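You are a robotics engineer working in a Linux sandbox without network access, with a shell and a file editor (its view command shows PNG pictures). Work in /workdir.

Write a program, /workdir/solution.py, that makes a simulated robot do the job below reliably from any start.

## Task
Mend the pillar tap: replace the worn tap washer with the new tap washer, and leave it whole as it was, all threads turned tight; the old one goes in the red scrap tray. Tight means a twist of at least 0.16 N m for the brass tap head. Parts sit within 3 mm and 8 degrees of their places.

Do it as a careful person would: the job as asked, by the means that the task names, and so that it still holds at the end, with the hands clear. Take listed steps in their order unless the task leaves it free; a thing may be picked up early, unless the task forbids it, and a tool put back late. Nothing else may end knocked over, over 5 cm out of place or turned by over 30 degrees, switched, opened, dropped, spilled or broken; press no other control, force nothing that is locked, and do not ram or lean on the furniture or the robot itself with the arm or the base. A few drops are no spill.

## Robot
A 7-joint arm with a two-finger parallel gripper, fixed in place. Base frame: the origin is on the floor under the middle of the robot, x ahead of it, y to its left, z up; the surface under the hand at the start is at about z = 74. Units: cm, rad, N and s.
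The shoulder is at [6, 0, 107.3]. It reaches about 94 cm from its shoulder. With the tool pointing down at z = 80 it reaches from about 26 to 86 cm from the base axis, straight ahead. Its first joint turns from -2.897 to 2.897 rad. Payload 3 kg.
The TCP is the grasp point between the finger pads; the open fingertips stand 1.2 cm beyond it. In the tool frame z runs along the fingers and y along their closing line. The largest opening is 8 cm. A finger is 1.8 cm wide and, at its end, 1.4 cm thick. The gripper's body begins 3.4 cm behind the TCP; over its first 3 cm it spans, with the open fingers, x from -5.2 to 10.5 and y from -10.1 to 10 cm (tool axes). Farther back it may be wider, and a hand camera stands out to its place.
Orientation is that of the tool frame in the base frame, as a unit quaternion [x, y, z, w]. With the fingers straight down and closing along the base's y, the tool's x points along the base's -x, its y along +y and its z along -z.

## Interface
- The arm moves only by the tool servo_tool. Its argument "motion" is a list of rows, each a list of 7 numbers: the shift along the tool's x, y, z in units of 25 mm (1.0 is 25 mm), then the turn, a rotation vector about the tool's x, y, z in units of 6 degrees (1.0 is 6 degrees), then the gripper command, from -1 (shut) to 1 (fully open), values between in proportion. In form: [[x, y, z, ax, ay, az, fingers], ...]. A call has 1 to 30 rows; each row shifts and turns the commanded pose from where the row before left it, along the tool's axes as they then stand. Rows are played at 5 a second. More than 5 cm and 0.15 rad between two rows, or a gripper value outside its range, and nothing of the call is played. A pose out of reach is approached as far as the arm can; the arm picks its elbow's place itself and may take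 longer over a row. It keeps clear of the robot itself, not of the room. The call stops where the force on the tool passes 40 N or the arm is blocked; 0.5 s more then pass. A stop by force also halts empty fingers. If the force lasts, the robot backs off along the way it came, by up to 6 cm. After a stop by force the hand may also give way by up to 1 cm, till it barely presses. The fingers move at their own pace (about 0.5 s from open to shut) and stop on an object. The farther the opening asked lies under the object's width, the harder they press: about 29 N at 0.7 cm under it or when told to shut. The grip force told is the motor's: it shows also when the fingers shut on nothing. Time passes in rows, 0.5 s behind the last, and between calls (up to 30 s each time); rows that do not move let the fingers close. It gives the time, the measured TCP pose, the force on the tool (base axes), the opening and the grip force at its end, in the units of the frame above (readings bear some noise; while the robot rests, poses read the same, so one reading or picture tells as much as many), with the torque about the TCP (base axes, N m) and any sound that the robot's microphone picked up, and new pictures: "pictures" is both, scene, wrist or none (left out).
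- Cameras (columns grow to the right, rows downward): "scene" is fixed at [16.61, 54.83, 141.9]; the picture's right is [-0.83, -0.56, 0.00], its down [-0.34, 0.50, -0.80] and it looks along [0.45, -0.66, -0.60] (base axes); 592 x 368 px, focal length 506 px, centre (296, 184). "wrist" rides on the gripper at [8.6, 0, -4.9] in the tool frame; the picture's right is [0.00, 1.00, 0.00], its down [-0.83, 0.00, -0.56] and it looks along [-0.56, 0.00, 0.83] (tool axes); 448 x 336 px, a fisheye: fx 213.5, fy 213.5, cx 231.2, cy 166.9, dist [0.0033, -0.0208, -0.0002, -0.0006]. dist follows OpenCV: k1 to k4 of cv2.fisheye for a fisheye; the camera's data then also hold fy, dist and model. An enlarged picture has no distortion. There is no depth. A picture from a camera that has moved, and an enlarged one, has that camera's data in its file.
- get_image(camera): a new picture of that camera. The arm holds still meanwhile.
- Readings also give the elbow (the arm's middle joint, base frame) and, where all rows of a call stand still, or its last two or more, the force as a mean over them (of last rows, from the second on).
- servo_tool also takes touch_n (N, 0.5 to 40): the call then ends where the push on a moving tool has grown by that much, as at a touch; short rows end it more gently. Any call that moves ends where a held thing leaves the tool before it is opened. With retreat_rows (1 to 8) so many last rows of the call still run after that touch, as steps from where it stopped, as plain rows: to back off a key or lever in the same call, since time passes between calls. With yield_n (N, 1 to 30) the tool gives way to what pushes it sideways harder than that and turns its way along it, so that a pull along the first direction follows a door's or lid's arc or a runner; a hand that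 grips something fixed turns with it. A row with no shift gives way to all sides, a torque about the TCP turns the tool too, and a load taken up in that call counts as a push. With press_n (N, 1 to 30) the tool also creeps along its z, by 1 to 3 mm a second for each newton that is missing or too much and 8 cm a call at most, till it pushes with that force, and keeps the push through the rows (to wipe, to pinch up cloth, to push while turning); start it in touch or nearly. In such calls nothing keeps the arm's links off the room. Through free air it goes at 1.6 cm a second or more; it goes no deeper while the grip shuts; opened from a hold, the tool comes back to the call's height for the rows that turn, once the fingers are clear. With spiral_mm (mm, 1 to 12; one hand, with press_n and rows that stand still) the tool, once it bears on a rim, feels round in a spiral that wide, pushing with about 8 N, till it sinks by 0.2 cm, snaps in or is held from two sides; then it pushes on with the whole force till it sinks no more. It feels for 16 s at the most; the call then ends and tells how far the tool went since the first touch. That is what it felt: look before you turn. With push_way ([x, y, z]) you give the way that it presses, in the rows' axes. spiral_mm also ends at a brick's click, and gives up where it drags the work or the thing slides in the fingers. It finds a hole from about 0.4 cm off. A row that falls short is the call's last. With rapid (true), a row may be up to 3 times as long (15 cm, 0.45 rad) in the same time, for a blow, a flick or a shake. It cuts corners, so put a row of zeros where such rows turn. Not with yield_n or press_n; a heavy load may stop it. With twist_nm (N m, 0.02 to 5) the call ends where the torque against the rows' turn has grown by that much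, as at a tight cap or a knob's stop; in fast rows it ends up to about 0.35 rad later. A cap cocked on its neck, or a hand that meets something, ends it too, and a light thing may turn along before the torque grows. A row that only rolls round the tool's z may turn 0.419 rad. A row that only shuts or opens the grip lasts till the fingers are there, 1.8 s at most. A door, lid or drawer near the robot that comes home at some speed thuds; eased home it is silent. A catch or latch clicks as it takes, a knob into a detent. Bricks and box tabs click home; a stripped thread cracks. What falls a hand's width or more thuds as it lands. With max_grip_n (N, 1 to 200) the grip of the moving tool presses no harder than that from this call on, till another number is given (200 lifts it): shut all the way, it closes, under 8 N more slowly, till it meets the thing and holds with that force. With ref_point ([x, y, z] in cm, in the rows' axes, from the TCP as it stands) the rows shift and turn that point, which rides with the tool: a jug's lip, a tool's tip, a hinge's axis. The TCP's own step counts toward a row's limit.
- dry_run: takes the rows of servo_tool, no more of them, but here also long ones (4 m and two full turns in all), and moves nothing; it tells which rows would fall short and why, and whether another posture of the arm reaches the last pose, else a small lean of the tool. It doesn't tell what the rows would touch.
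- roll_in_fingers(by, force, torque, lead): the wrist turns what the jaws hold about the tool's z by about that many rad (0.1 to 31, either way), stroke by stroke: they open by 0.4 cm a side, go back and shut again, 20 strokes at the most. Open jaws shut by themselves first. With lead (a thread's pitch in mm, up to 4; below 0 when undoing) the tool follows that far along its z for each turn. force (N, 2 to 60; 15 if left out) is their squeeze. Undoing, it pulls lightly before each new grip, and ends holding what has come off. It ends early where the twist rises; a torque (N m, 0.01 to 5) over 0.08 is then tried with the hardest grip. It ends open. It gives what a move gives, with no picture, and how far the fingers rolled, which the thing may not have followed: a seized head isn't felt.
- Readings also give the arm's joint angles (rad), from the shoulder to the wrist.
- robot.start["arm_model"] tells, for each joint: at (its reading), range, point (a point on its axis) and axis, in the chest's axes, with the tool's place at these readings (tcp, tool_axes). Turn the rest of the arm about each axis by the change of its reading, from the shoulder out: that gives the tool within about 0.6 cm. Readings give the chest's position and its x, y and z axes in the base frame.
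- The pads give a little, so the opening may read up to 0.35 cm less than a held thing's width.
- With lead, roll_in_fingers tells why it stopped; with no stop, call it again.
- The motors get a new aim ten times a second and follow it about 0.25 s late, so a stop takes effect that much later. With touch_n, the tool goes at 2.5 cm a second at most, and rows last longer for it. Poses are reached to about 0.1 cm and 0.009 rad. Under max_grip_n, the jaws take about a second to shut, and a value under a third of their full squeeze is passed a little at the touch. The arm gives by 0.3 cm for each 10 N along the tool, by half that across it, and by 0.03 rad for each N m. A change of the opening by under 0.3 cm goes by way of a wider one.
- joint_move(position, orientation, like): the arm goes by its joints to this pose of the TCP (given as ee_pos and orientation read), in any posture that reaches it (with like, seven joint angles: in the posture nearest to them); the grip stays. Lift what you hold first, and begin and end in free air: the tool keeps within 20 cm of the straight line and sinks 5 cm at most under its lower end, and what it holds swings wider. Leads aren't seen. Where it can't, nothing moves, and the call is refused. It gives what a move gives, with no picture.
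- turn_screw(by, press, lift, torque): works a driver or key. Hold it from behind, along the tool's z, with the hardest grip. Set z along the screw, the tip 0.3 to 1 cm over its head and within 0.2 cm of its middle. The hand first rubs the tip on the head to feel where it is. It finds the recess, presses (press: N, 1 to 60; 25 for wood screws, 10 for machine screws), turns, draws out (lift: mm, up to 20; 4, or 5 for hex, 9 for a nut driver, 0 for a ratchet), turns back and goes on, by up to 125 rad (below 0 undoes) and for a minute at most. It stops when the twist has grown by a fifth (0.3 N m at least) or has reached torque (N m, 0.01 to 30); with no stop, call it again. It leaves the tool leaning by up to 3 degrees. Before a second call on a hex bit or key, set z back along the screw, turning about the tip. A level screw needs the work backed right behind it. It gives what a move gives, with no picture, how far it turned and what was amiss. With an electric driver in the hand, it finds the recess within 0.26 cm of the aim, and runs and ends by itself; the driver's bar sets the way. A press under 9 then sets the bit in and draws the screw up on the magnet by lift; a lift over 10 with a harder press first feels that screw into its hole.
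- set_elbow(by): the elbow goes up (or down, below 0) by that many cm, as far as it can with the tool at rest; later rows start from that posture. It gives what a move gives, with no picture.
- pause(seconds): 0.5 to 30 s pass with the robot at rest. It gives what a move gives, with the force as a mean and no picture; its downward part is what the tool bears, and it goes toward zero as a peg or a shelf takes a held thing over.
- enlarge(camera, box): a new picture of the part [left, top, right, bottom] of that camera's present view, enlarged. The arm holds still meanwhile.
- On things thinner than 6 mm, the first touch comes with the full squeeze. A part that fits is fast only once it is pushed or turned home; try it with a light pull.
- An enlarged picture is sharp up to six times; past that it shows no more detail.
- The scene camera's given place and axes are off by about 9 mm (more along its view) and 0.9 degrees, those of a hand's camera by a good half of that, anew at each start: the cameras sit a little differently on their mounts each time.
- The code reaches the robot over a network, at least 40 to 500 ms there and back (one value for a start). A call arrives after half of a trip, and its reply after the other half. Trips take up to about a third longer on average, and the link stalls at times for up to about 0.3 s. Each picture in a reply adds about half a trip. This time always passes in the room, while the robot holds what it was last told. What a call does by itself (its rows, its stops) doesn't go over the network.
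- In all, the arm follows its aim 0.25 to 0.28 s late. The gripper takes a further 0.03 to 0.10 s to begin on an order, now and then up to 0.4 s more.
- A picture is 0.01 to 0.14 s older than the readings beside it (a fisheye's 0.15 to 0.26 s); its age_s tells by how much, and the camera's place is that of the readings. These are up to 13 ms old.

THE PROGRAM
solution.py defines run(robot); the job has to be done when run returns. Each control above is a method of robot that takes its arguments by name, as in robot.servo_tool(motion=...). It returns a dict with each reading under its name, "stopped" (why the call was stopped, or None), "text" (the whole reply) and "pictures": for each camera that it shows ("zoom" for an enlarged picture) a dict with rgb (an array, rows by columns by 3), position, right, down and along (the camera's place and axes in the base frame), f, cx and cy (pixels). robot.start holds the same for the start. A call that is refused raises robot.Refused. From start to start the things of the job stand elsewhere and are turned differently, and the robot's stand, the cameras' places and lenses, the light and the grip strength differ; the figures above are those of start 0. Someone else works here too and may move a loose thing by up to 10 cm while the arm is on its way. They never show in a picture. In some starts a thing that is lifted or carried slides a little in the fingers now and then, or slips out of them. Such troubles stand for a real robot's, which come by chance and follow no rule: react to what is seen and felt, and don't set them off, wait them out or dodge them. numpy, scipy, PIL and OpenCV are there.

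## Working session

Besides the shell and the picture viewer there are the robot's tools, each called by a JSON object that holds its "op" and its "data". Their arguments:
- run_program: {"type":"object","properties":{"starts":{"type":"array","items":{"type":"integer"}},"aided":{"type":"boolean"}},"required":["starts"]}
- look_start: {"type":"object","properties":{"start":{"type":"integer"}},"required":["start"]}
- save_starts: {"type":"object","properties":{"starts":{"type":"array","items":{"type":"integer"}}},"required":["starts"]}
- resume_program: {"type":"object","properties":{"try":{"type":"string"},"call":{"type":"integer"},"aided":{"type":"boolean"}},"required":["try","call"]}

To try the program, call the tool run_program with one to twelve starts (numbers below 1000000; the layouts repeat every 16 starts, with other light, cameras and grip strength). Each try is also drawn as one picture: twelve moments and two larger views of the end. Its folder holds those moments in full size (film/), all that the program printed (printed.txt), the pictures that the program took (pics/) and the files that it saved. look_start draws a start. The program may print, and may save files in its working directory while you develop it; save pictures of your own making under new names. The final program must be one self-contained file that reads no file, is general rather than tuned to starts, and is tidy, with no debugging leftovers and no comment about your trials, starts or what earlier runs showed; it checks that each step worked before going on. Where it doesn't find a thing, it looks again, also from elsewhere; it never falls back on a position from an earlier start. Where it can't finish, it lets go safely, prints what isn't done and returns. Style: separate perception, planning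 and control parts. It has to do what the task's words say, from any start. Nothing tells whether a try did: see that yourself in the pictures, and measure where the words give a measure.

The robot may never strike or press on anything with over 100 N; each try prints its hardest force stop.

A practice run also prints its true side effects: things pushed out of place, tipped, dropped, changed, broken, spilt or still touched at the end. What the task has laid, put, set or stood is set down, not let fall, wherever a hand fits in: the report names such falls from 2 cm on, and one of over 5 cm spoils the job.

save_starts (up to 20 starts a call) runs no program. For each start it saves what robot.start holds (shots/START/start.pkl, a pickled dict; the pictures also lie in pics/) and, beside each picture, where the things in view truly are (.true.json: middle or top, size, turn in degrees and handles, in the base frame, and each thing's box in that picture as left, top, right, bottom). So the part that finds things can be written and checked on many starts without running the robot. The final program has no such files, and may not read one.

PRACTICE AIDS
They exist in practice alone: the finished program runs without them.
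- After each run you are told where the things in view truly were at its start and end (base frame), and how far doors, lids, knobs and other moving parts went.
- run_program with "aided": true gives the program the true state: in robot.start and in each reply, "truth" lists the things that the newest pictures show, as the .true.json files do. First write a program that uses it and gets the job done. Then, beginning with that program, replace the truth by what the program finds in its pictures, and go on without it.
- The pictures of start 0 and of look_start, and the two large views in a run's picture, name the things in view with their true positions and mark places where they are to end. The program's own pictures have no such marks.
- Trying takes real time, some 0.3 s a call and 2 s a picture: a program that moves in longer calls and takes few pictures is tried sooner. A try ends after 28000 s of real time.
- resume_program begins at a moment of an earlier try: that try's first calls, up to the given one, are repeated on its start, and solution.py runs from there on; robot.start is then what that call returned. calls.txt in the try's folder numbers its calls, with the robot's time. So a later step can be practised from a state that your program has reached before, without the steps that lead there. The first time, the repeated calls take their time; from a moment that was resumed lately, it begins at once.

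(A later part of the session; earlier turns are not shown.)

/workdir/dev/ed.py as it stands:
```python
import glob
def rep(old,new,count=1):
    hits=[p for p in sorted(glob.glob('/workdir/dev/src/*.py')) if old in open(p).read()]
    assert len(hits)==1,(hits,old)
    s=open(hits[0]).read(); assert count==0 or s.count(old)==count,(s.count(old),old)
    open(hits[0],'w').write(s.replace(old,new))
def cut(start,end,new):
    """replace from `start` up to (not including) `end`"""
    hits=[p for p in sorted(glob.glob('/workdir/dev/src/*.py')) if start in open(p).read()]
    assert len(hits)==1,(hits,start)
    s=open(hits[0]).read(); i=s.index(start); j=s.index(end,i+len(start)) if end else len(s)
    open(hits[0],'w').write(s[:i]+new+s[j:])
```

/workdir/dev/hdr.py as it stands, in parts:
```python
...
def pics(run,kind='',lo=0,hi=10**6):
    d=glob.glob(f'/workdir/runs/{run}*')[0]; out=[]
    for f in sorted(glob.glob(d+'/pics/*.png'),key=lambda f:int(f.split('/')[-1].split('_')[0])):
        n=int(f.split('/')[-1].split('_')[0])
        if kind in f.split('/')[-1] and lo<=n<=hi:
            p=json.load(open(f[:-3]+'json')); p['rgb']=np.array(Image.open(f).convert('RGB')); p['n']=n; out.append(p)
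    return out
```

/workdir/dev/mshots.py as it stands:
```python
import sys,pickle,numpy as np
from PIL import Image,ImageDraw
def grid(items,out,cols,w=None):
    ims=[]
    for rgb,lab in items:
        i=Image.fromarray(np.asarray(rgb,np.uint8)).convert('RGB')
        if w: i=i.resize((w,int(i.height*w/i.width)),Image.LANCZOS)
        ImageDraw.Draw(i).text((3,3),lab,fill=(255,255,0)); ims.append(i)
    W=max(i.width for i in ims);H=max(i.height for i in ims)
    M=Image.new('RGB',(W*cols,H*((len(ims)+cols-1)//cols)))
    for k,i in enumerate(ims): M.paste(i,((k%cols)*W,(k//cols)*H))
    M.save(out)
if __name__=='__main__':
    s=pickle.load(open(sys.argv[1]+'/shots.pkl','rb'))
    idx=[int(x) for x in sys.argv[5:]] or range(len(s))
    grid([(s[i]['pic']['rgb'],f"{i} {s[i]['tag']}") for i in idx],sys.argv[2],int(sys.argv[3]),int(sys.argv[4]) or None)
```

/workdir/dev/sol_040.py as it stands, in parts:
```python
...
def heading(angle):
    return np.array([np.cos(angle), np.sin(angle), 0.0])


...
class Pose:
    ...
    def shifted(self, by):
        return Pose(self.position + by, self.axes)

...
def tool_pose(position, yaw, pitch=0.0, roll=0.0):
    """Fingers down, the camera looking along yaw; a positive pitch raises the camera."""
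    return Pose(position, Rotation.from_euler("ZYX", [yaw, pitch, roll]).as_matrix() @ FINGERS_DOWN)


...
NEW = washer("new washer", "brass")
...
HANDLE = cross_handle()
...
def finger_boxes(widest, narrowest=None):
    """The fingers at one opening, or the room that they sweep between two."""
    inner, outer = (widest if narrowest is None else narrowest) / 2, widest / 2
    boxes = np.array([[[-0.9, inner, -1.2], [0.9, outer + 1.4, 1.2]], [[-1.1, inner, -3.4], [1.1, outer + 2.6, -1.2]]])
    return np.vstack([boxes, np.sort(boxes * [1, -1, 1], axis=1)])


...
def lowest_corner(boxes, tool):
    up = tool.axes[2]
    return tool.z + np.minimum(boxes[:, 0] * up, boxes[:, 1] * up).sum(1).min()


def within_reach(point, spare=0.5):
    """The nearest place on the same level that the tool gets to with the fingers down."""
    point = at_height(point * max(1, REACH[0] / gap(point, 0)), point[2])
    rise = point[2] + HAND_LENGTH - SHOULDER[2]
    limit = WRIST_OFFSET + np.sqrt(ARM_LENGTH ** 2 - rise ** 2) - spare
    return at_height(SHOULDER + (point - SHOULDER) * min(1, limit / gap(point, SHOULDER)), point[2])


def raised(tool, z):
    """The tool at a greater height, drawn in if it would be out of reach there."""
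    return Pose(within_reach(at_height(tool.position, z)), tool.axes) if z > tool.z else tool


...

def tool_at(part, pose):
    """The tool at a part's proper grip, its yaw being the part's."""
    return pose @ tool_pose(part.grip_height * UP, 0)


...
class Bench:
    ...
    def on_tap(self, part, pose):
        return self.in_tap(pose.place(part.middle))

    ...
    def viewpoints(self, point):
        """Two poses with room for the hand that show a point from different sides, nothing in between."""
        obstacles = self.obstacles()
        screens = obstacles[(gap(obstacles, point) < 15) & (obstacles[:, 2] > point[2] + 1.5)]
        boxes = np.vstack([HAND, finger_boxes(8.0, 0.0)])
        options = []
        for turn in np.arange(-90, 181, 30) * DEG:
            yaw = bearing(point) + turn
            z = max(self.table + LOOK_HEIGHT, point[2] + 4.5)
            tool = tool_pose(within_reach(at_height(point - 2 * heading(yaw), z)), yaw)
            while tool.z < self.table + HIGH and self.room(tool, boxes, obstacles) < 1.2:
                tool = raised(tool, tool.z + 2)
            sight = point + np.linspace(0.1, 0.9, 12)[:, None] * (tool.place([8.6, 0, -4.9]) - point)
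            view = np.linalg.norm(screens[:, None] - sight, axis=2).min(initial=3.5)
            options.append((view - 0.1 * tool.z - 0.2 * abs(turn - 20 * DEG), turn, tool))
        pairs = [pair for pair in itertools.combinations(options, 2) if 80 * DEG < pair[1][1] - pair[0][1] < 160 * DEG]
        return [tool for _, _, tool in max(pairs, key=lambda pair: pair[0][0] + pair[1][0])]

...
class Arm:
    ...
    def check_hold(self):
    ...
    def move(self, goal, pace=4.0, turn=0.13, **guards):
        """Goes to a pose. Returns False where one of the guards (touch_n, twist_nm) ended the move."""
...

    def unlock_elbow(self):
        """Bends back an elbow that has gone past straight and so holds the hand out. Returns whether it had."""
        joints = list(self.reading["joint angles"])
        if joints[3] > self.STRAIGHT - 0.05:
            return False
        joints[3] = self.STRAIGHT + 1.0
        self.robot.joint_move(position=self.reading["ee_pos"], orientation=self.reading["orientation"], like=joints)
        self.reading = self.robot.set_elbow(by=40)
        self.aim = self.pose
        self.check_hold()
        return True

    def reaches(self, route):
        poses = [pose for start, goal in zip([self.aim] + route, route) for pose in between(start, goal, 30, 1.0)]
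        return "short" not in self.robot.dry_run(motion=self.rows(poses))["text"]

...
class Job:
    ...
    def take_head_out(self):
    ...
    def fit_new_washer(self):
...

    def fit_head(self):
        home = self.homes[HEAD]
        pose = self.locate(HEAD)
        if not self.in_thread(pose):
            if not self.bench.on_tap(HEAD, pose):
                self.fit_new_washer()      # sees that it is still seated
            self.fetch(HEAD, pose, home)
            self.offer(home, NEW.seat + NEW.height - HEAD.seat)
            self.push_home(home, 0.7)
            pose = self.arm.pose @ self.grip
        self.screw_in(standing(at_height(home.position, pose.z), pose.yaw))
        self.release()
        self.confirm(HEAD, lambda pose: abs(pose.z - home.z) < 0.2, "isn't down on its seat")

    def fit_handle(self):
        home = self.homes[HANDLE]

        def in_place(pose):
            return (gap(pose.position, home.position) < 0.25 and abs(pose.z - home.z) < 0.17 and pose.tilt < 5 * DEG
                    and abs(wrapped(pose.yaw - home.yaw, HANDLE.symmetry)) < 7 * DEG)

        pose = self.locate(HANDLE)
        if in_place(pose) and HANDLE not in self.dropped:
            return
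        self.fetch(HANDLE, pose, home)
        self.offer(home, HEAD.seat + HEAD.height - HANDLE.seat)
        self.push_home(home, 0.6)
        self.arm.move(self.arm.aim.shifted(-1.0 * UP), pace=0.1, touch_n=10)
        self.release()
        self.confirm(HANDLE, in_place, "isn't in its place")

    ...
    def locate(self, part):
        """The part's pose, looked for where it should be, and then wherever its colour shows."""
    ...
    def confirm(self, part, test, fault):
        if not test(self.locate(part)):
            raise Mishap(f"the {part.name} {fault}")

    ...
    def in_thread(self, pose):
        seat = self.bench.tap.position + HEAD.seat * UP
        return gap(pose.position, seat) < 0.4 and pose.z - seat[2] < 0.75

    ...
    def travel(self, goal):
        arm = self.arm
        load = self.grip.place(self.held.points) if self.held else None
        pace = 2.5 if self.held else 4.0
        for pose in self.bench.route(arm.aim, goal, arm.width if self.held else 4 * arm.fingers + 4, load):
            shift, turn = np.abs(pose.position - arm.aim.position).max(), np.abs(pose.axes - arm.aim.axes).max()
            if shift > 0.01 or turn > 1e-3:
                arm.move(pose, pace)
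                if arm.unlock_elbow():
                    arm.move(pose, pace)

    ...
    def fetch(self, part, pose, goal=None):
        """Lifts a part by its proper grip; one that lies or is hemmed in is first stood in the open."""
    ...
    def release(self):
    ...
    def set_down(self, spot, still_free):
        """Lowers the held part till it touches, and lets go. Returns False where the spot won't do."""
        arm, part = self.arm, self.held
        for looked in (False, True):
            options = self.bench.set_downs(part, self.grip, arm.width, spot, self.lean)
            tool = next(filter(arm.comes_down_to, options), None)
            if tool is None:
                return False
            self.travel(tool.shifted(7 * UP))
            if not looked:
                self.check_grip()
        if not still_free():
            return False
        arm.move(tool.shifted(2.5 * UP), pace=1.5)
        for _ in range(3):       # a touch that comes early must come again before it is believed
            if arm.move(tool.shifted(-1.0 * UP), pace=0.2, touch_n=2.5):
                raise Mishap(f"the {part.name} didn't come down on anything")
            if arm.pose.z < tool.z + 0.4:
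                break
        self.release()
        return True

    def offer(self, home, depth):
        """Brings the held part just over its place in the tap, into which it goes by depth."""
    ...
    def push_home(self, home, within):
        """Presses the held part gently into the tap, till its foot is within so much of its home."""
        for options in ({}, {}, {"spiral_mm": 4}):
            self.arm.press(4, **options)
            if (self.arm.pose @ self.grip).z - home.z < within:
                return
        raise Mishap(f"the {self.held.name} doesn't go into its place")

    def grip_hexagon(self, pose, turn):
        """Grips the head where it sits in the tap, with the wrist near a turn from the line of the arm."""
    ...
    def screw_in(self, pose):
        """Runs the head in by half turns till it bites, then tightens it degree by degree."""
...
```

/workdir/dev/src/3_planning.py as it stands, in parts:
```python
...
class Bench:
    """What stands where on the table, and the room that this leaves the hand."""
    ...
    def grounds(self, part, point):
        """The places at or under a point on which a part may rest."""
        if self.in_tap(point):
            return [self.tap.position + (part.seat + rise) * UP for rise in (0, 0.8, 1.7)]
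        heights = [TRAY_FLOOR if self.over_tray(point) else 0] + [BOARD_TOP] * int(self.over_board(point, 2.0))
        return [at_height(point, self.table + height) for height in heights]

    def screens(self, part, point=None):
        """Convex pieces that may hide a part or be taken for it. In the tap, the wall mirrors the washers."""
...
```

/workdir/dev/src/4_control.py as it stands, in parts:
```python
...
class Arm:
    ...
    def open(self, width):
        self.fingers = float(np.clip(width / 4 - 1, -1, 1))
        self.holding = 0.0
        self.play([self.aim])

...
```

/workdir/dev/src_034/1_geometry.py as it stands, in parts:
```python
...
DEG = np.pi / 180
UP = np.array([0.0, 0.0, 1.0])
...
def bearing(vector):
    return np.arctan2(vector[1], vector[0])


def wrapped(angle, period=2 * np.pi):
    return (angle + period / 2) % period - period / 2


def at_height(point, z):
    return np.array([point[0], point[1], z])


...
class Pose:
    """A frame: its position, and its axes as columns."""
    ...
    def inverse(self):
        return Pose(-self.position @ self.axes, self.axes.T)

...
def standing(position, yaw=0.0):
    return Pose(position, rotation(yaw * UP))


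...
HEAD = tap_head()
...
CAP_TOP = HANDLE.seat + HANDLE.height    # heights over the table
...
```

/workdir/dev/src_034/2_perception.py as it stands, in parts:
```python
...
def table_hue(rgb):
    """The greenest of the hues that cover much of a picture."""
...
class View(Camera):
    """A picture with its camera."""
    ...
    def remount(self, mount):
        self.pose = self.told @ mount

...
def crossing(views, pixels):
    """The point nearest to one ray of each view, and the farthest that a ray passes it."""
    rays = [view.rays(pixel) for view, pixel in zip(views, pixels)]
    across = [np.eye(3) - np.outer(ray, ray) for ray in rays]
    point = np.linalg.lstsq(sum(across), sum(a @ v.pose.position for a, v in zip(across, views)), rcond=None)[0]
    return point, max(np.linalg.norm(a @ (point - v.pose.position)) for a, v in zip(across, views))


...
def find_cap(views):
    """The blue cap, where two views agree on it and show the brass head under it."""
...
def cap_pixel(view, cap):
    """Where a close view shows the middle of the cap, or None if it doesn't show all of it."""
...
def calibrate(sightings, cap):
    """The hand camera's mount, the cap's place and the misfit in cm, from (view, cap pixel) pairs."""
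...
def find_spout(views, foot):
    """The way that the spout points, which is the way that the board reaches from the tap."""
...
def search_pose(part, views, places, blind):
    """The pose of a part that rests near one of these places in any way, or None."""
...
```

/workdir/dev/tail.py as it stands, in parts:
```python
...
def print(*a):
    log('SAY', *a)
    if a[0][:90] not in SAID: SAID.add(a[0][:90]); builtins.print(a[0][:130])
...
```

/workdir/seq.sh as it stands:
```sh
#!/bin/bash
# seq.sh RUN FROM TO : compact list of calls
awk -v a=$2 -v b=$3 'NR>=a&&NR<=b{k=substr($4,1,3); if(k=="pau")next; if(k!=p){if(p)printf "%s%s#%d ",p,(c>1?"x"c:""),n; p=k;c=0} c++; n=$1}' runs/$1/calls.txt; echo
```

View /tmp/g.png

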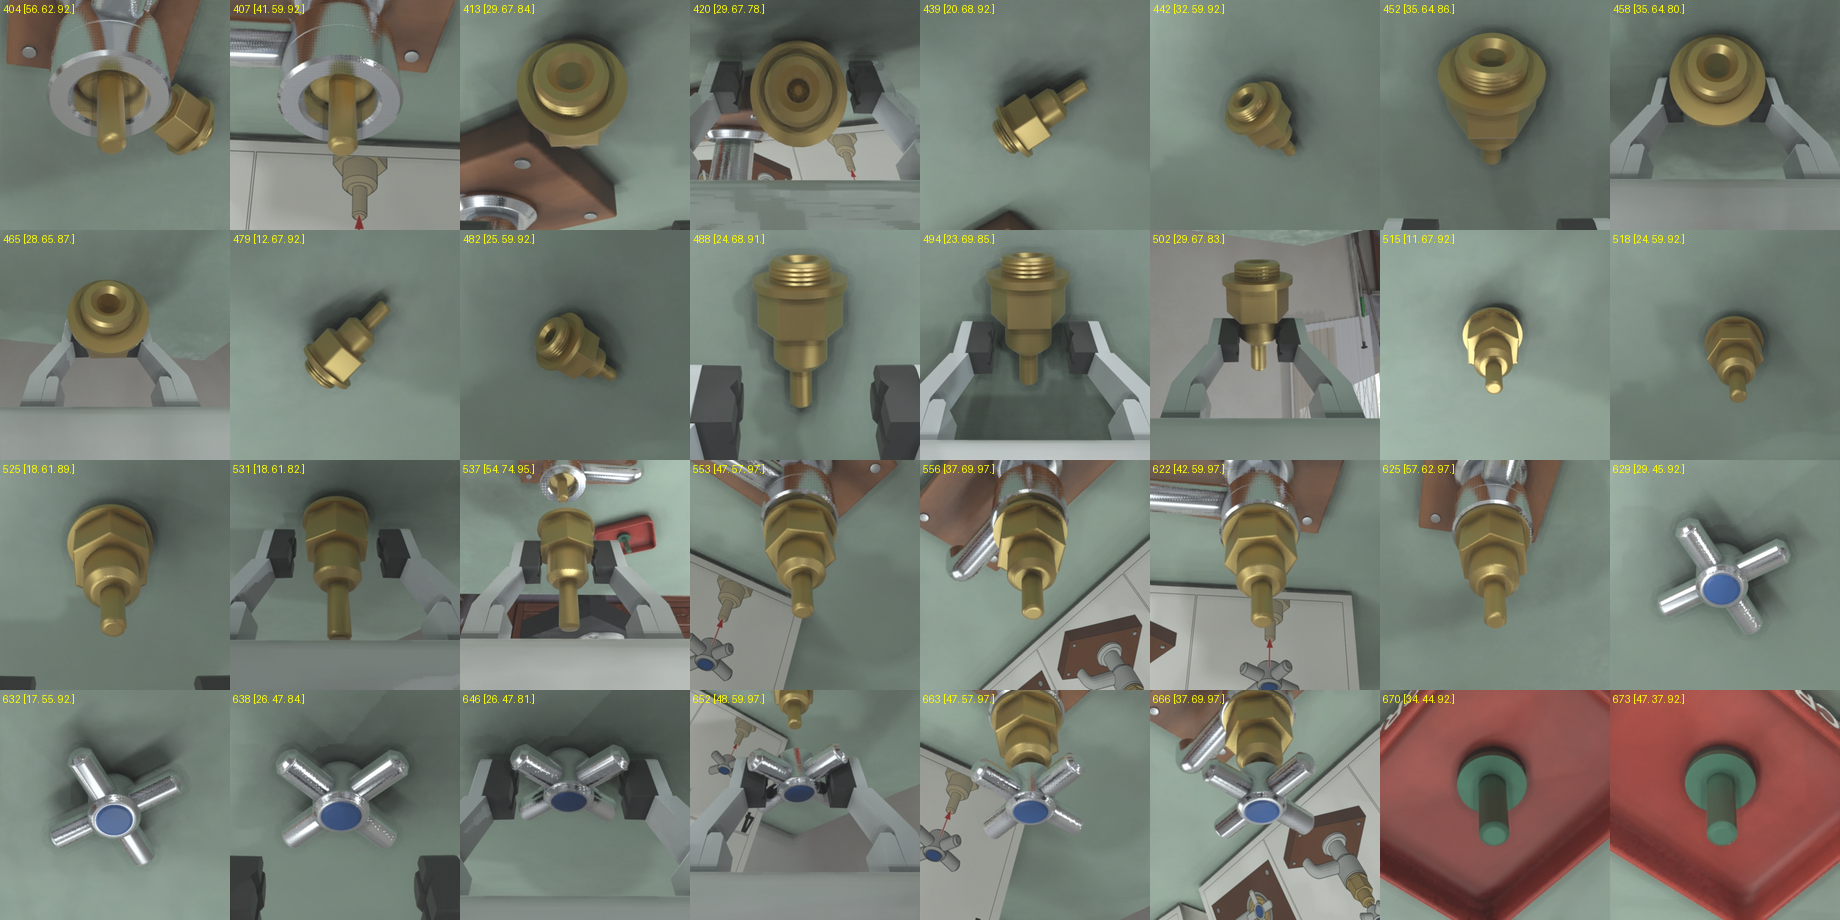

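View /tmp/g2.png

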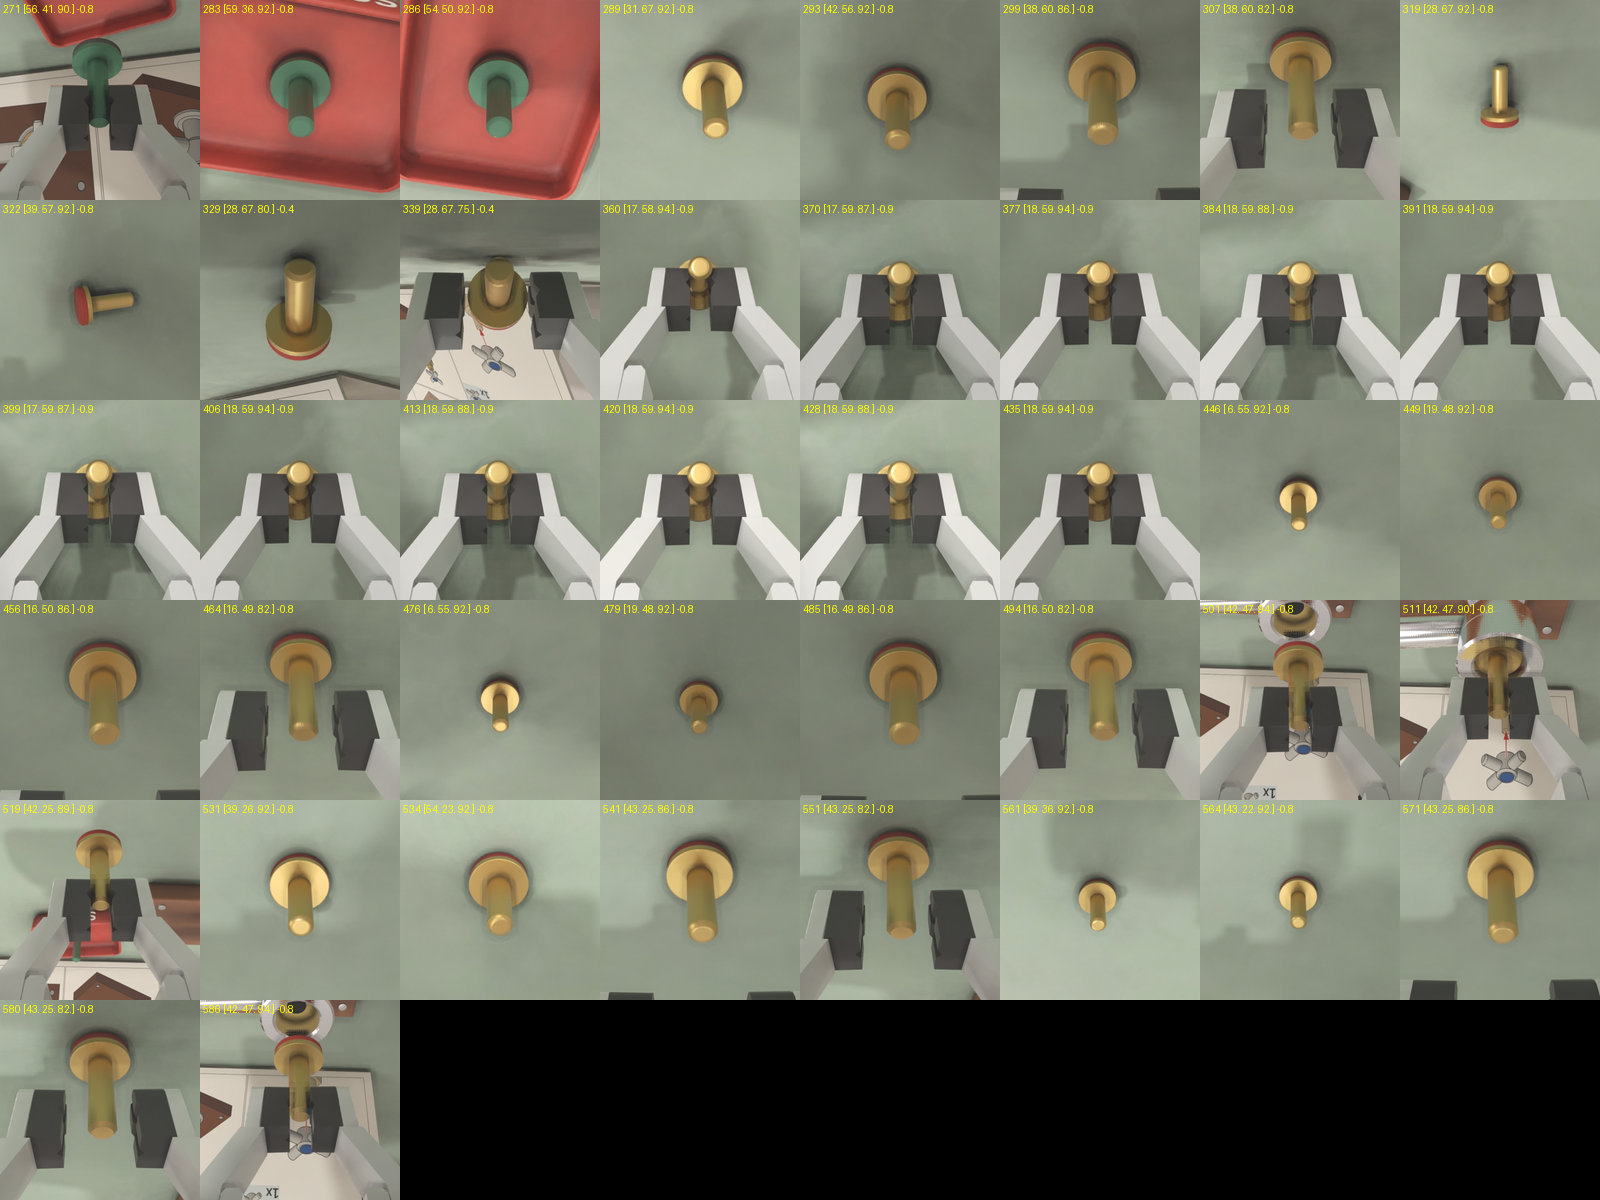

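```bash
cd /workdir && cat >> dev/hdr.py <<'P'
def plain(run):
    """views (by picture number), mount and bench of a run without logging"""
    ps=pics(run); d=glob.glob(f'/workdir/runs/{run}*')[0]
    kind={int(f.split('/')[-1].split('_')[0]):f.split('_')[-1][:-4] for f in glob.glob(d+'/pics/*.png')}
    w=[p for p in ps if 'dist' in p]; hue=table_hue(w[0]['rgb']); I=Pose([0,0,0])
    V={p['n']:View(p,hue,I) for p in ps if 'dist' in p or kind[p['n']]=='zoom'}
    for p in ps:
        if p['n'] in V and ('dist' in p or kind[p['n']]=='zoom'): V[p['n']].rgb=p['rgb']
    ns=sorted(V); iz=[i for i,n in enumerate(ns) if V[n].fisheye is None][0]
    views=[V[n] for n in ns[iz-3:iz]]; cap=find_cap(views); S=[]
    for n in ns[iz:iz+10]:
        px=cap_pixel(V[n],at_height(cap,89.15))
        if px is not None: S.append((V[n],px))
    m,cap,mis=calibrate(S,cap); m,cap,mis=calibrate(S,cap)
    for v in V.values(): v.remount(m)
    foot=cap-CAP_TOP*UP; views=[V[ns[1]]]+views
    return V,m,Bench(standing(foot,find_spout(views,foot)),views),views
ON_TOOL=None
def tool_of(v,run_on_tool): return v.told@run_on_tool.inverse()
P
cat > /tmp/a.py <<'P'
exec(open('/workdir/dev/hdr.py').read())
import re
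V,m,b,_=plain('040_start134'); print(b.tap.position,b.tap.yaw/DEG); b.parts={}
for a,c,pl in ((515,518,None),(553,556,1),(622,625,1)):
    vs=[V[a],V[c]]; near,_=crossing(vs,[np.array(v.lit.shape[::-1])/2 for v in vs])
    p=search_pose(HEAD,vs,b.grounds(HEAD,near),b.screens(HEAD,near)); print(a,p.position,round(p.tilt/DEG,1),round(wrapped(p.yaw+45*DEG,60*DEG)/DEG,1))
for n in (531,537): print(n,V[n].told.position,bearing(V[n].told.axes[:,1])/DEG, wrapped(bearing(V[n].told.axes[:,1])+45*DEG,60*DEG)/DEG)
Z=[]
for d in sorted(sum((glob.glob(f'runs/{r}_start*') for r in ('028','030','031','032')),[])):
    L=open(d+'/log.txt').read().split('\n')
    for i,l in enumerate(L):
        mm=re.search(r"press_n.* p=\[(.*?)\] a=\[(.*?)\].* w=(\S+)",l)
        if mm and 2.7<float(mm[3])<3.2 and float(mm[1].split()[2])<87.5:
            pm=re.search(r"a=\[(.*?)\]",L[i-1]); Z.append((float(mm[1].split()[2])-85.15,float(mm[2].split()[0])-float(pm[1].split()[0]),'spiral' in l,'press' in L[i-1]))
Z=np.array(Z); print(np.sort(Z[:,0])); print(np.sort(Z[:,1])); print(Z[Z[:,3]>0])
P
python /tmp/a.py; sed -n '486,502p' runs/040_start134/calls.txt | tr '\n' ';'
```

```text
[47.91 67.7  74.06] -48.000000000000036
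515 [20.76 69.46 74.05] 0.4 -4.1
553 [47.9  67.69 82.58] 0.0 -27.3
622 [47.93 67.71 82.07] 0.2 16.4
531 [17.93 61.25 82.04] 71.43569575490068 -3.564304245099329
537 [53.89 73.71 95.09] -134.2013506207843 -29.201350620784304
[0.51 0.52 0.54 0.55 0.57 0.57 0.57 0.57 0.57 0.58 0.58 0.58 0.58 0.58 0.59 0.59 0.6  0.6  0.6  0.6  0.61 0.61 0.61 0.61 0.61 0.61 0.61 0.62 0.62 0.63 0.63 0.64 0.64 0.65 0.66 0.66 0.66 0.66 0.67 0.67 0.68 0.68 0.69
 0.7  0.73 1.07 1.07 1.07]
[-0.5 -0.1 -0.1 -0.1 -0.1 -0.1 -0.1  0.   0.   0.   0.   0.   0.   0.   0.   0.   0.   0.   0.   0.   0.   0.   0.   0.   0.   0.   0.   0.   0.   0.   0.   0.   0.   0.   0.   0.   0.   0.   0.   0.   0.   0.   0.
  0.1  0.1  0.2  0.4  0.5]
[[ 1.07  0.    0.    1.  ]
 [ 1.07 -0.5   1.    1.  ]]
486 707.9 s enlarge;487 710.6 s servo_tool;488 711.5 s servo_tool;489 712.4 s servo_tool;490 718.1 s servo_tool;491 723.8 s servo_tool;492 725.7 s servo_tool;493 727.5 s servo_tool;494 728.4 s servo_tool;495 729.5 s servo_tool;496 731.0 s servo_tool;497 732.0 s servo_tool;498 736.8 s servo_tool;499 737.9 s servo_tool;500 739.1 s pause;501 739.3 s enlarge;502 742.8 s servo_tool;
```

```bash
cd /workdir && cp -r dev/src dev/src_040 && python - <<'P'
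import sys; sys.path.insert(0,'dev')
from ed import *
cut('    def fit_head(self):','    def fit_handle(self):','''    def fit_head(self):
        """The thread ends at the turn at which it was started, so a head that ends askew is started anew."""
        home = self.homes[HEAD]
        self.seat_head(home)
        for _ in range(2):
            if askew(HEAD, self.bench.parts[HEAD], home):
                self.take_head_out()
                self.seat_head(home)

    def seat_head(self, home):
        pose = self.locate(HEAD)
        if self.in_thread(pose):
            self.grip_hexagon(pose, 140 * DEG)
        else:
            if not self.bench.on_tap(HEAD, pose):
                self.fit_new_washer()      # sees that it is still seated
            self.fetch(HEAD, pose, home)
            self.offer(home, NEW.seat + NEW.height - HEAD.seat)
        self.push_home(home, 0.8)
        pose = self.arm.pose @ self.grip
        self.screw_in(standing(at_height(home.position, pose.z), pose.yaw))
        self.release()
        self.confirm(HEAD, lambda pose: abs(pose.z - home.z) < 0.2, "isn't down on its seat")

''')
rep('''                    and abs(wrapped(pose.yaw - home.yaw, HANDLE.symmetry)) < 7 * DEG)
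''','''                    and not askew(HANDLE, pose, home))
''')
rep('''def tool_at(part, pose):''','''def askew(part, pose, home):
    return abs(wrapped(pose.yaw - home.yaw, part.symmetry)) > 6.5 * DEG


def tool_at(part, pose):''')
rep('''        for _ in range(3):       # a touch that comes early must come again before it is believed
            if arm.move(tool.shifted(-1.0 * UP), pace=0.2, touch_n=2.5):
''','''        reserve = 1.0 + max(0, lowest_corner(finger_boxes(arm.width), tool) - spot[2])
        for _ in range(3):       # a touch that comes early must come again before it is believed
            if arm.move(tool.shifted(-reserve * UP), pace=0.2, touch_n=2.5):
''')
cut('    def unlock_elbow(self):','    def reaches(','''    def mind_elbow(self):
        """Puts right an elbow that has gone past straight or swung far out. Returns whether it had to."""
        joints = list(self.reading["joint angles"])
        if joints[3] < self.STRAIGHT - 0.05:
            joints[3] = self.STRAIGHT + 1.0
            self.robot.joint_move(position=self.reading["ee_pos"], orientation=self.reading["orientation"], like=joints)
        elif abs(joints[2]) < 0.9 or self.pose.tilt < 170 * DEG:     # a leaning hand may need the elbow out
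            return False
        self.reading = self.robot.set_elbow(by=40)
        self.aim = self.pose
        self.check_hold()
        return True

''')
rep('arm.unlock_elbow()','arm.mind_elbow()')
rep("tool = tool_pose(within_reach(at_height(point - 2 * heading(yaw), z)), yaw)","tool = tool_pose(within_reach(at_height(point - 2 * heading(yaw), z), 2.0), yaw)")
rep("                tool = raised(tool, tool.z + 2)\n","                tool = raised(tool, tool.z + 2, 2.0)\n")
rep('''def raised(tool, z):
    """The tool at a greater height, drawn in if it would be out of reach there."""
    return Pose(within_reach(at_height(tool.position, z)), tool.axes) if z > tool.z else tool''','''def raised(tool, z, spare=0.5):
    """The tool at a greater height, drawn in if it would be out of reach there."""
    return Pose(within_reach(at_height(tool.position, z), spare), tool.axes) if z > tool.z else tool''')
P
cat > /tmp/a.py <<'P'
exec(open('/workdir/dev/hdr.py').read())
V,m,b,views=plain('040_start128')
for n,v in V.items():
    if v.fisheye is not None:
        d=[(np.linalg.norm(v.pose.position-e.pose.position)+30*np.abs(v.pose.axes-e.pose.axes).max()) for e in views[1:]]
        if min(d)<4: print(n,np.argmin(d),round(min(d),2),end=' | ')
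P
python /tmp/a.py
```

```text
5 0 0.0 | 8 1 0.0 | 11 2 0.0 | 151 0 0.93 | 166 1 0.66 | 234 0 1.19 | 249 1 1.06 | 290 2 0.77 | 303 0 0.93 | 305 1 0.76 | 316 2 0.85 | 457 0 1.07 | 471 1 0.87 | 510 2 0.65 | 512 0 0.77 | 514 1 0.72 | 516 2 0.64 | 635 0 0.96 | 649 1 0.57 | 732 0 0.93 | 746 1 0.99 | 838 0 0.83 | 859 1 0.71 | 938 0 0.97 | 959 1 0.87 | 1036 0 1.05 | 1049 1 0.82 | 
```

```bash
cd /workdir && ls && ls dev dev/src && wc -l dev/src/* && cat build.sh
```

```text
build.sh
c.sh
dev
f.sh
l.sh
mont.py
pics
runs
seq.sh
shots
show.sh
solution.py
start0
tmp
dev:
aid1.py
e1.py
e10.py
e11.py
e2.py
e3.py
e4.py
e5.py
e6.py
e7.py
e8.py
e9.py
ed.py
hdr.py
head.py
lib0.py
mc.py
mc2.py
mshots.py
off.py
slips.py
sol_034.py
sol_040.py
src
src_032
src_033
src_034
src_040
src_v1
t_cap.py
t_map.py
t_yaw.py
tail.py
x_fetch.py
x_flip.py
x_reach.py
x_tilt.py

dev/src:
1_geometry.py
2_perception.py
3_planning.py
4_control.py
5_job.py
  259 dev/src/1_geometry.py
  442 dev/src/2_perception.py
  340 dev/src/3_planning.py
  150 dev/src/4_control.py
  539 dev/src/5_job.py
 1730 total
#!/bin/bash
# build.sh            final file;   build.sh dev [EXTRA.py|-] [RUN CALL]   with logging, an experiment and a saved state
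cd /workdir; cat dev/src/[1-5]_*.py > solution.py
if [ "$1" = dev ]; then
  cat dev/tail.py >> solution.py
  [ -n "$2" ] && [ "$2" != - ] && cat $2 >> solution.py
  [ -n "$3" ] && python - "$3" "$4" >> solution.py <<'P'
import sys,pickle,base64
s=[p for p in pickle.load(open(f'runs/{sys.argv[1]}/points.pkl','rb')) if p['call']==int(sys.argv[2])][-1]
print('STATE =',repr(base64.b64encode(pickle.dumps(s)).decode()))
P
fi
python -c "import solution" ; rm -f log.txt; rm -rf __pycache__
```

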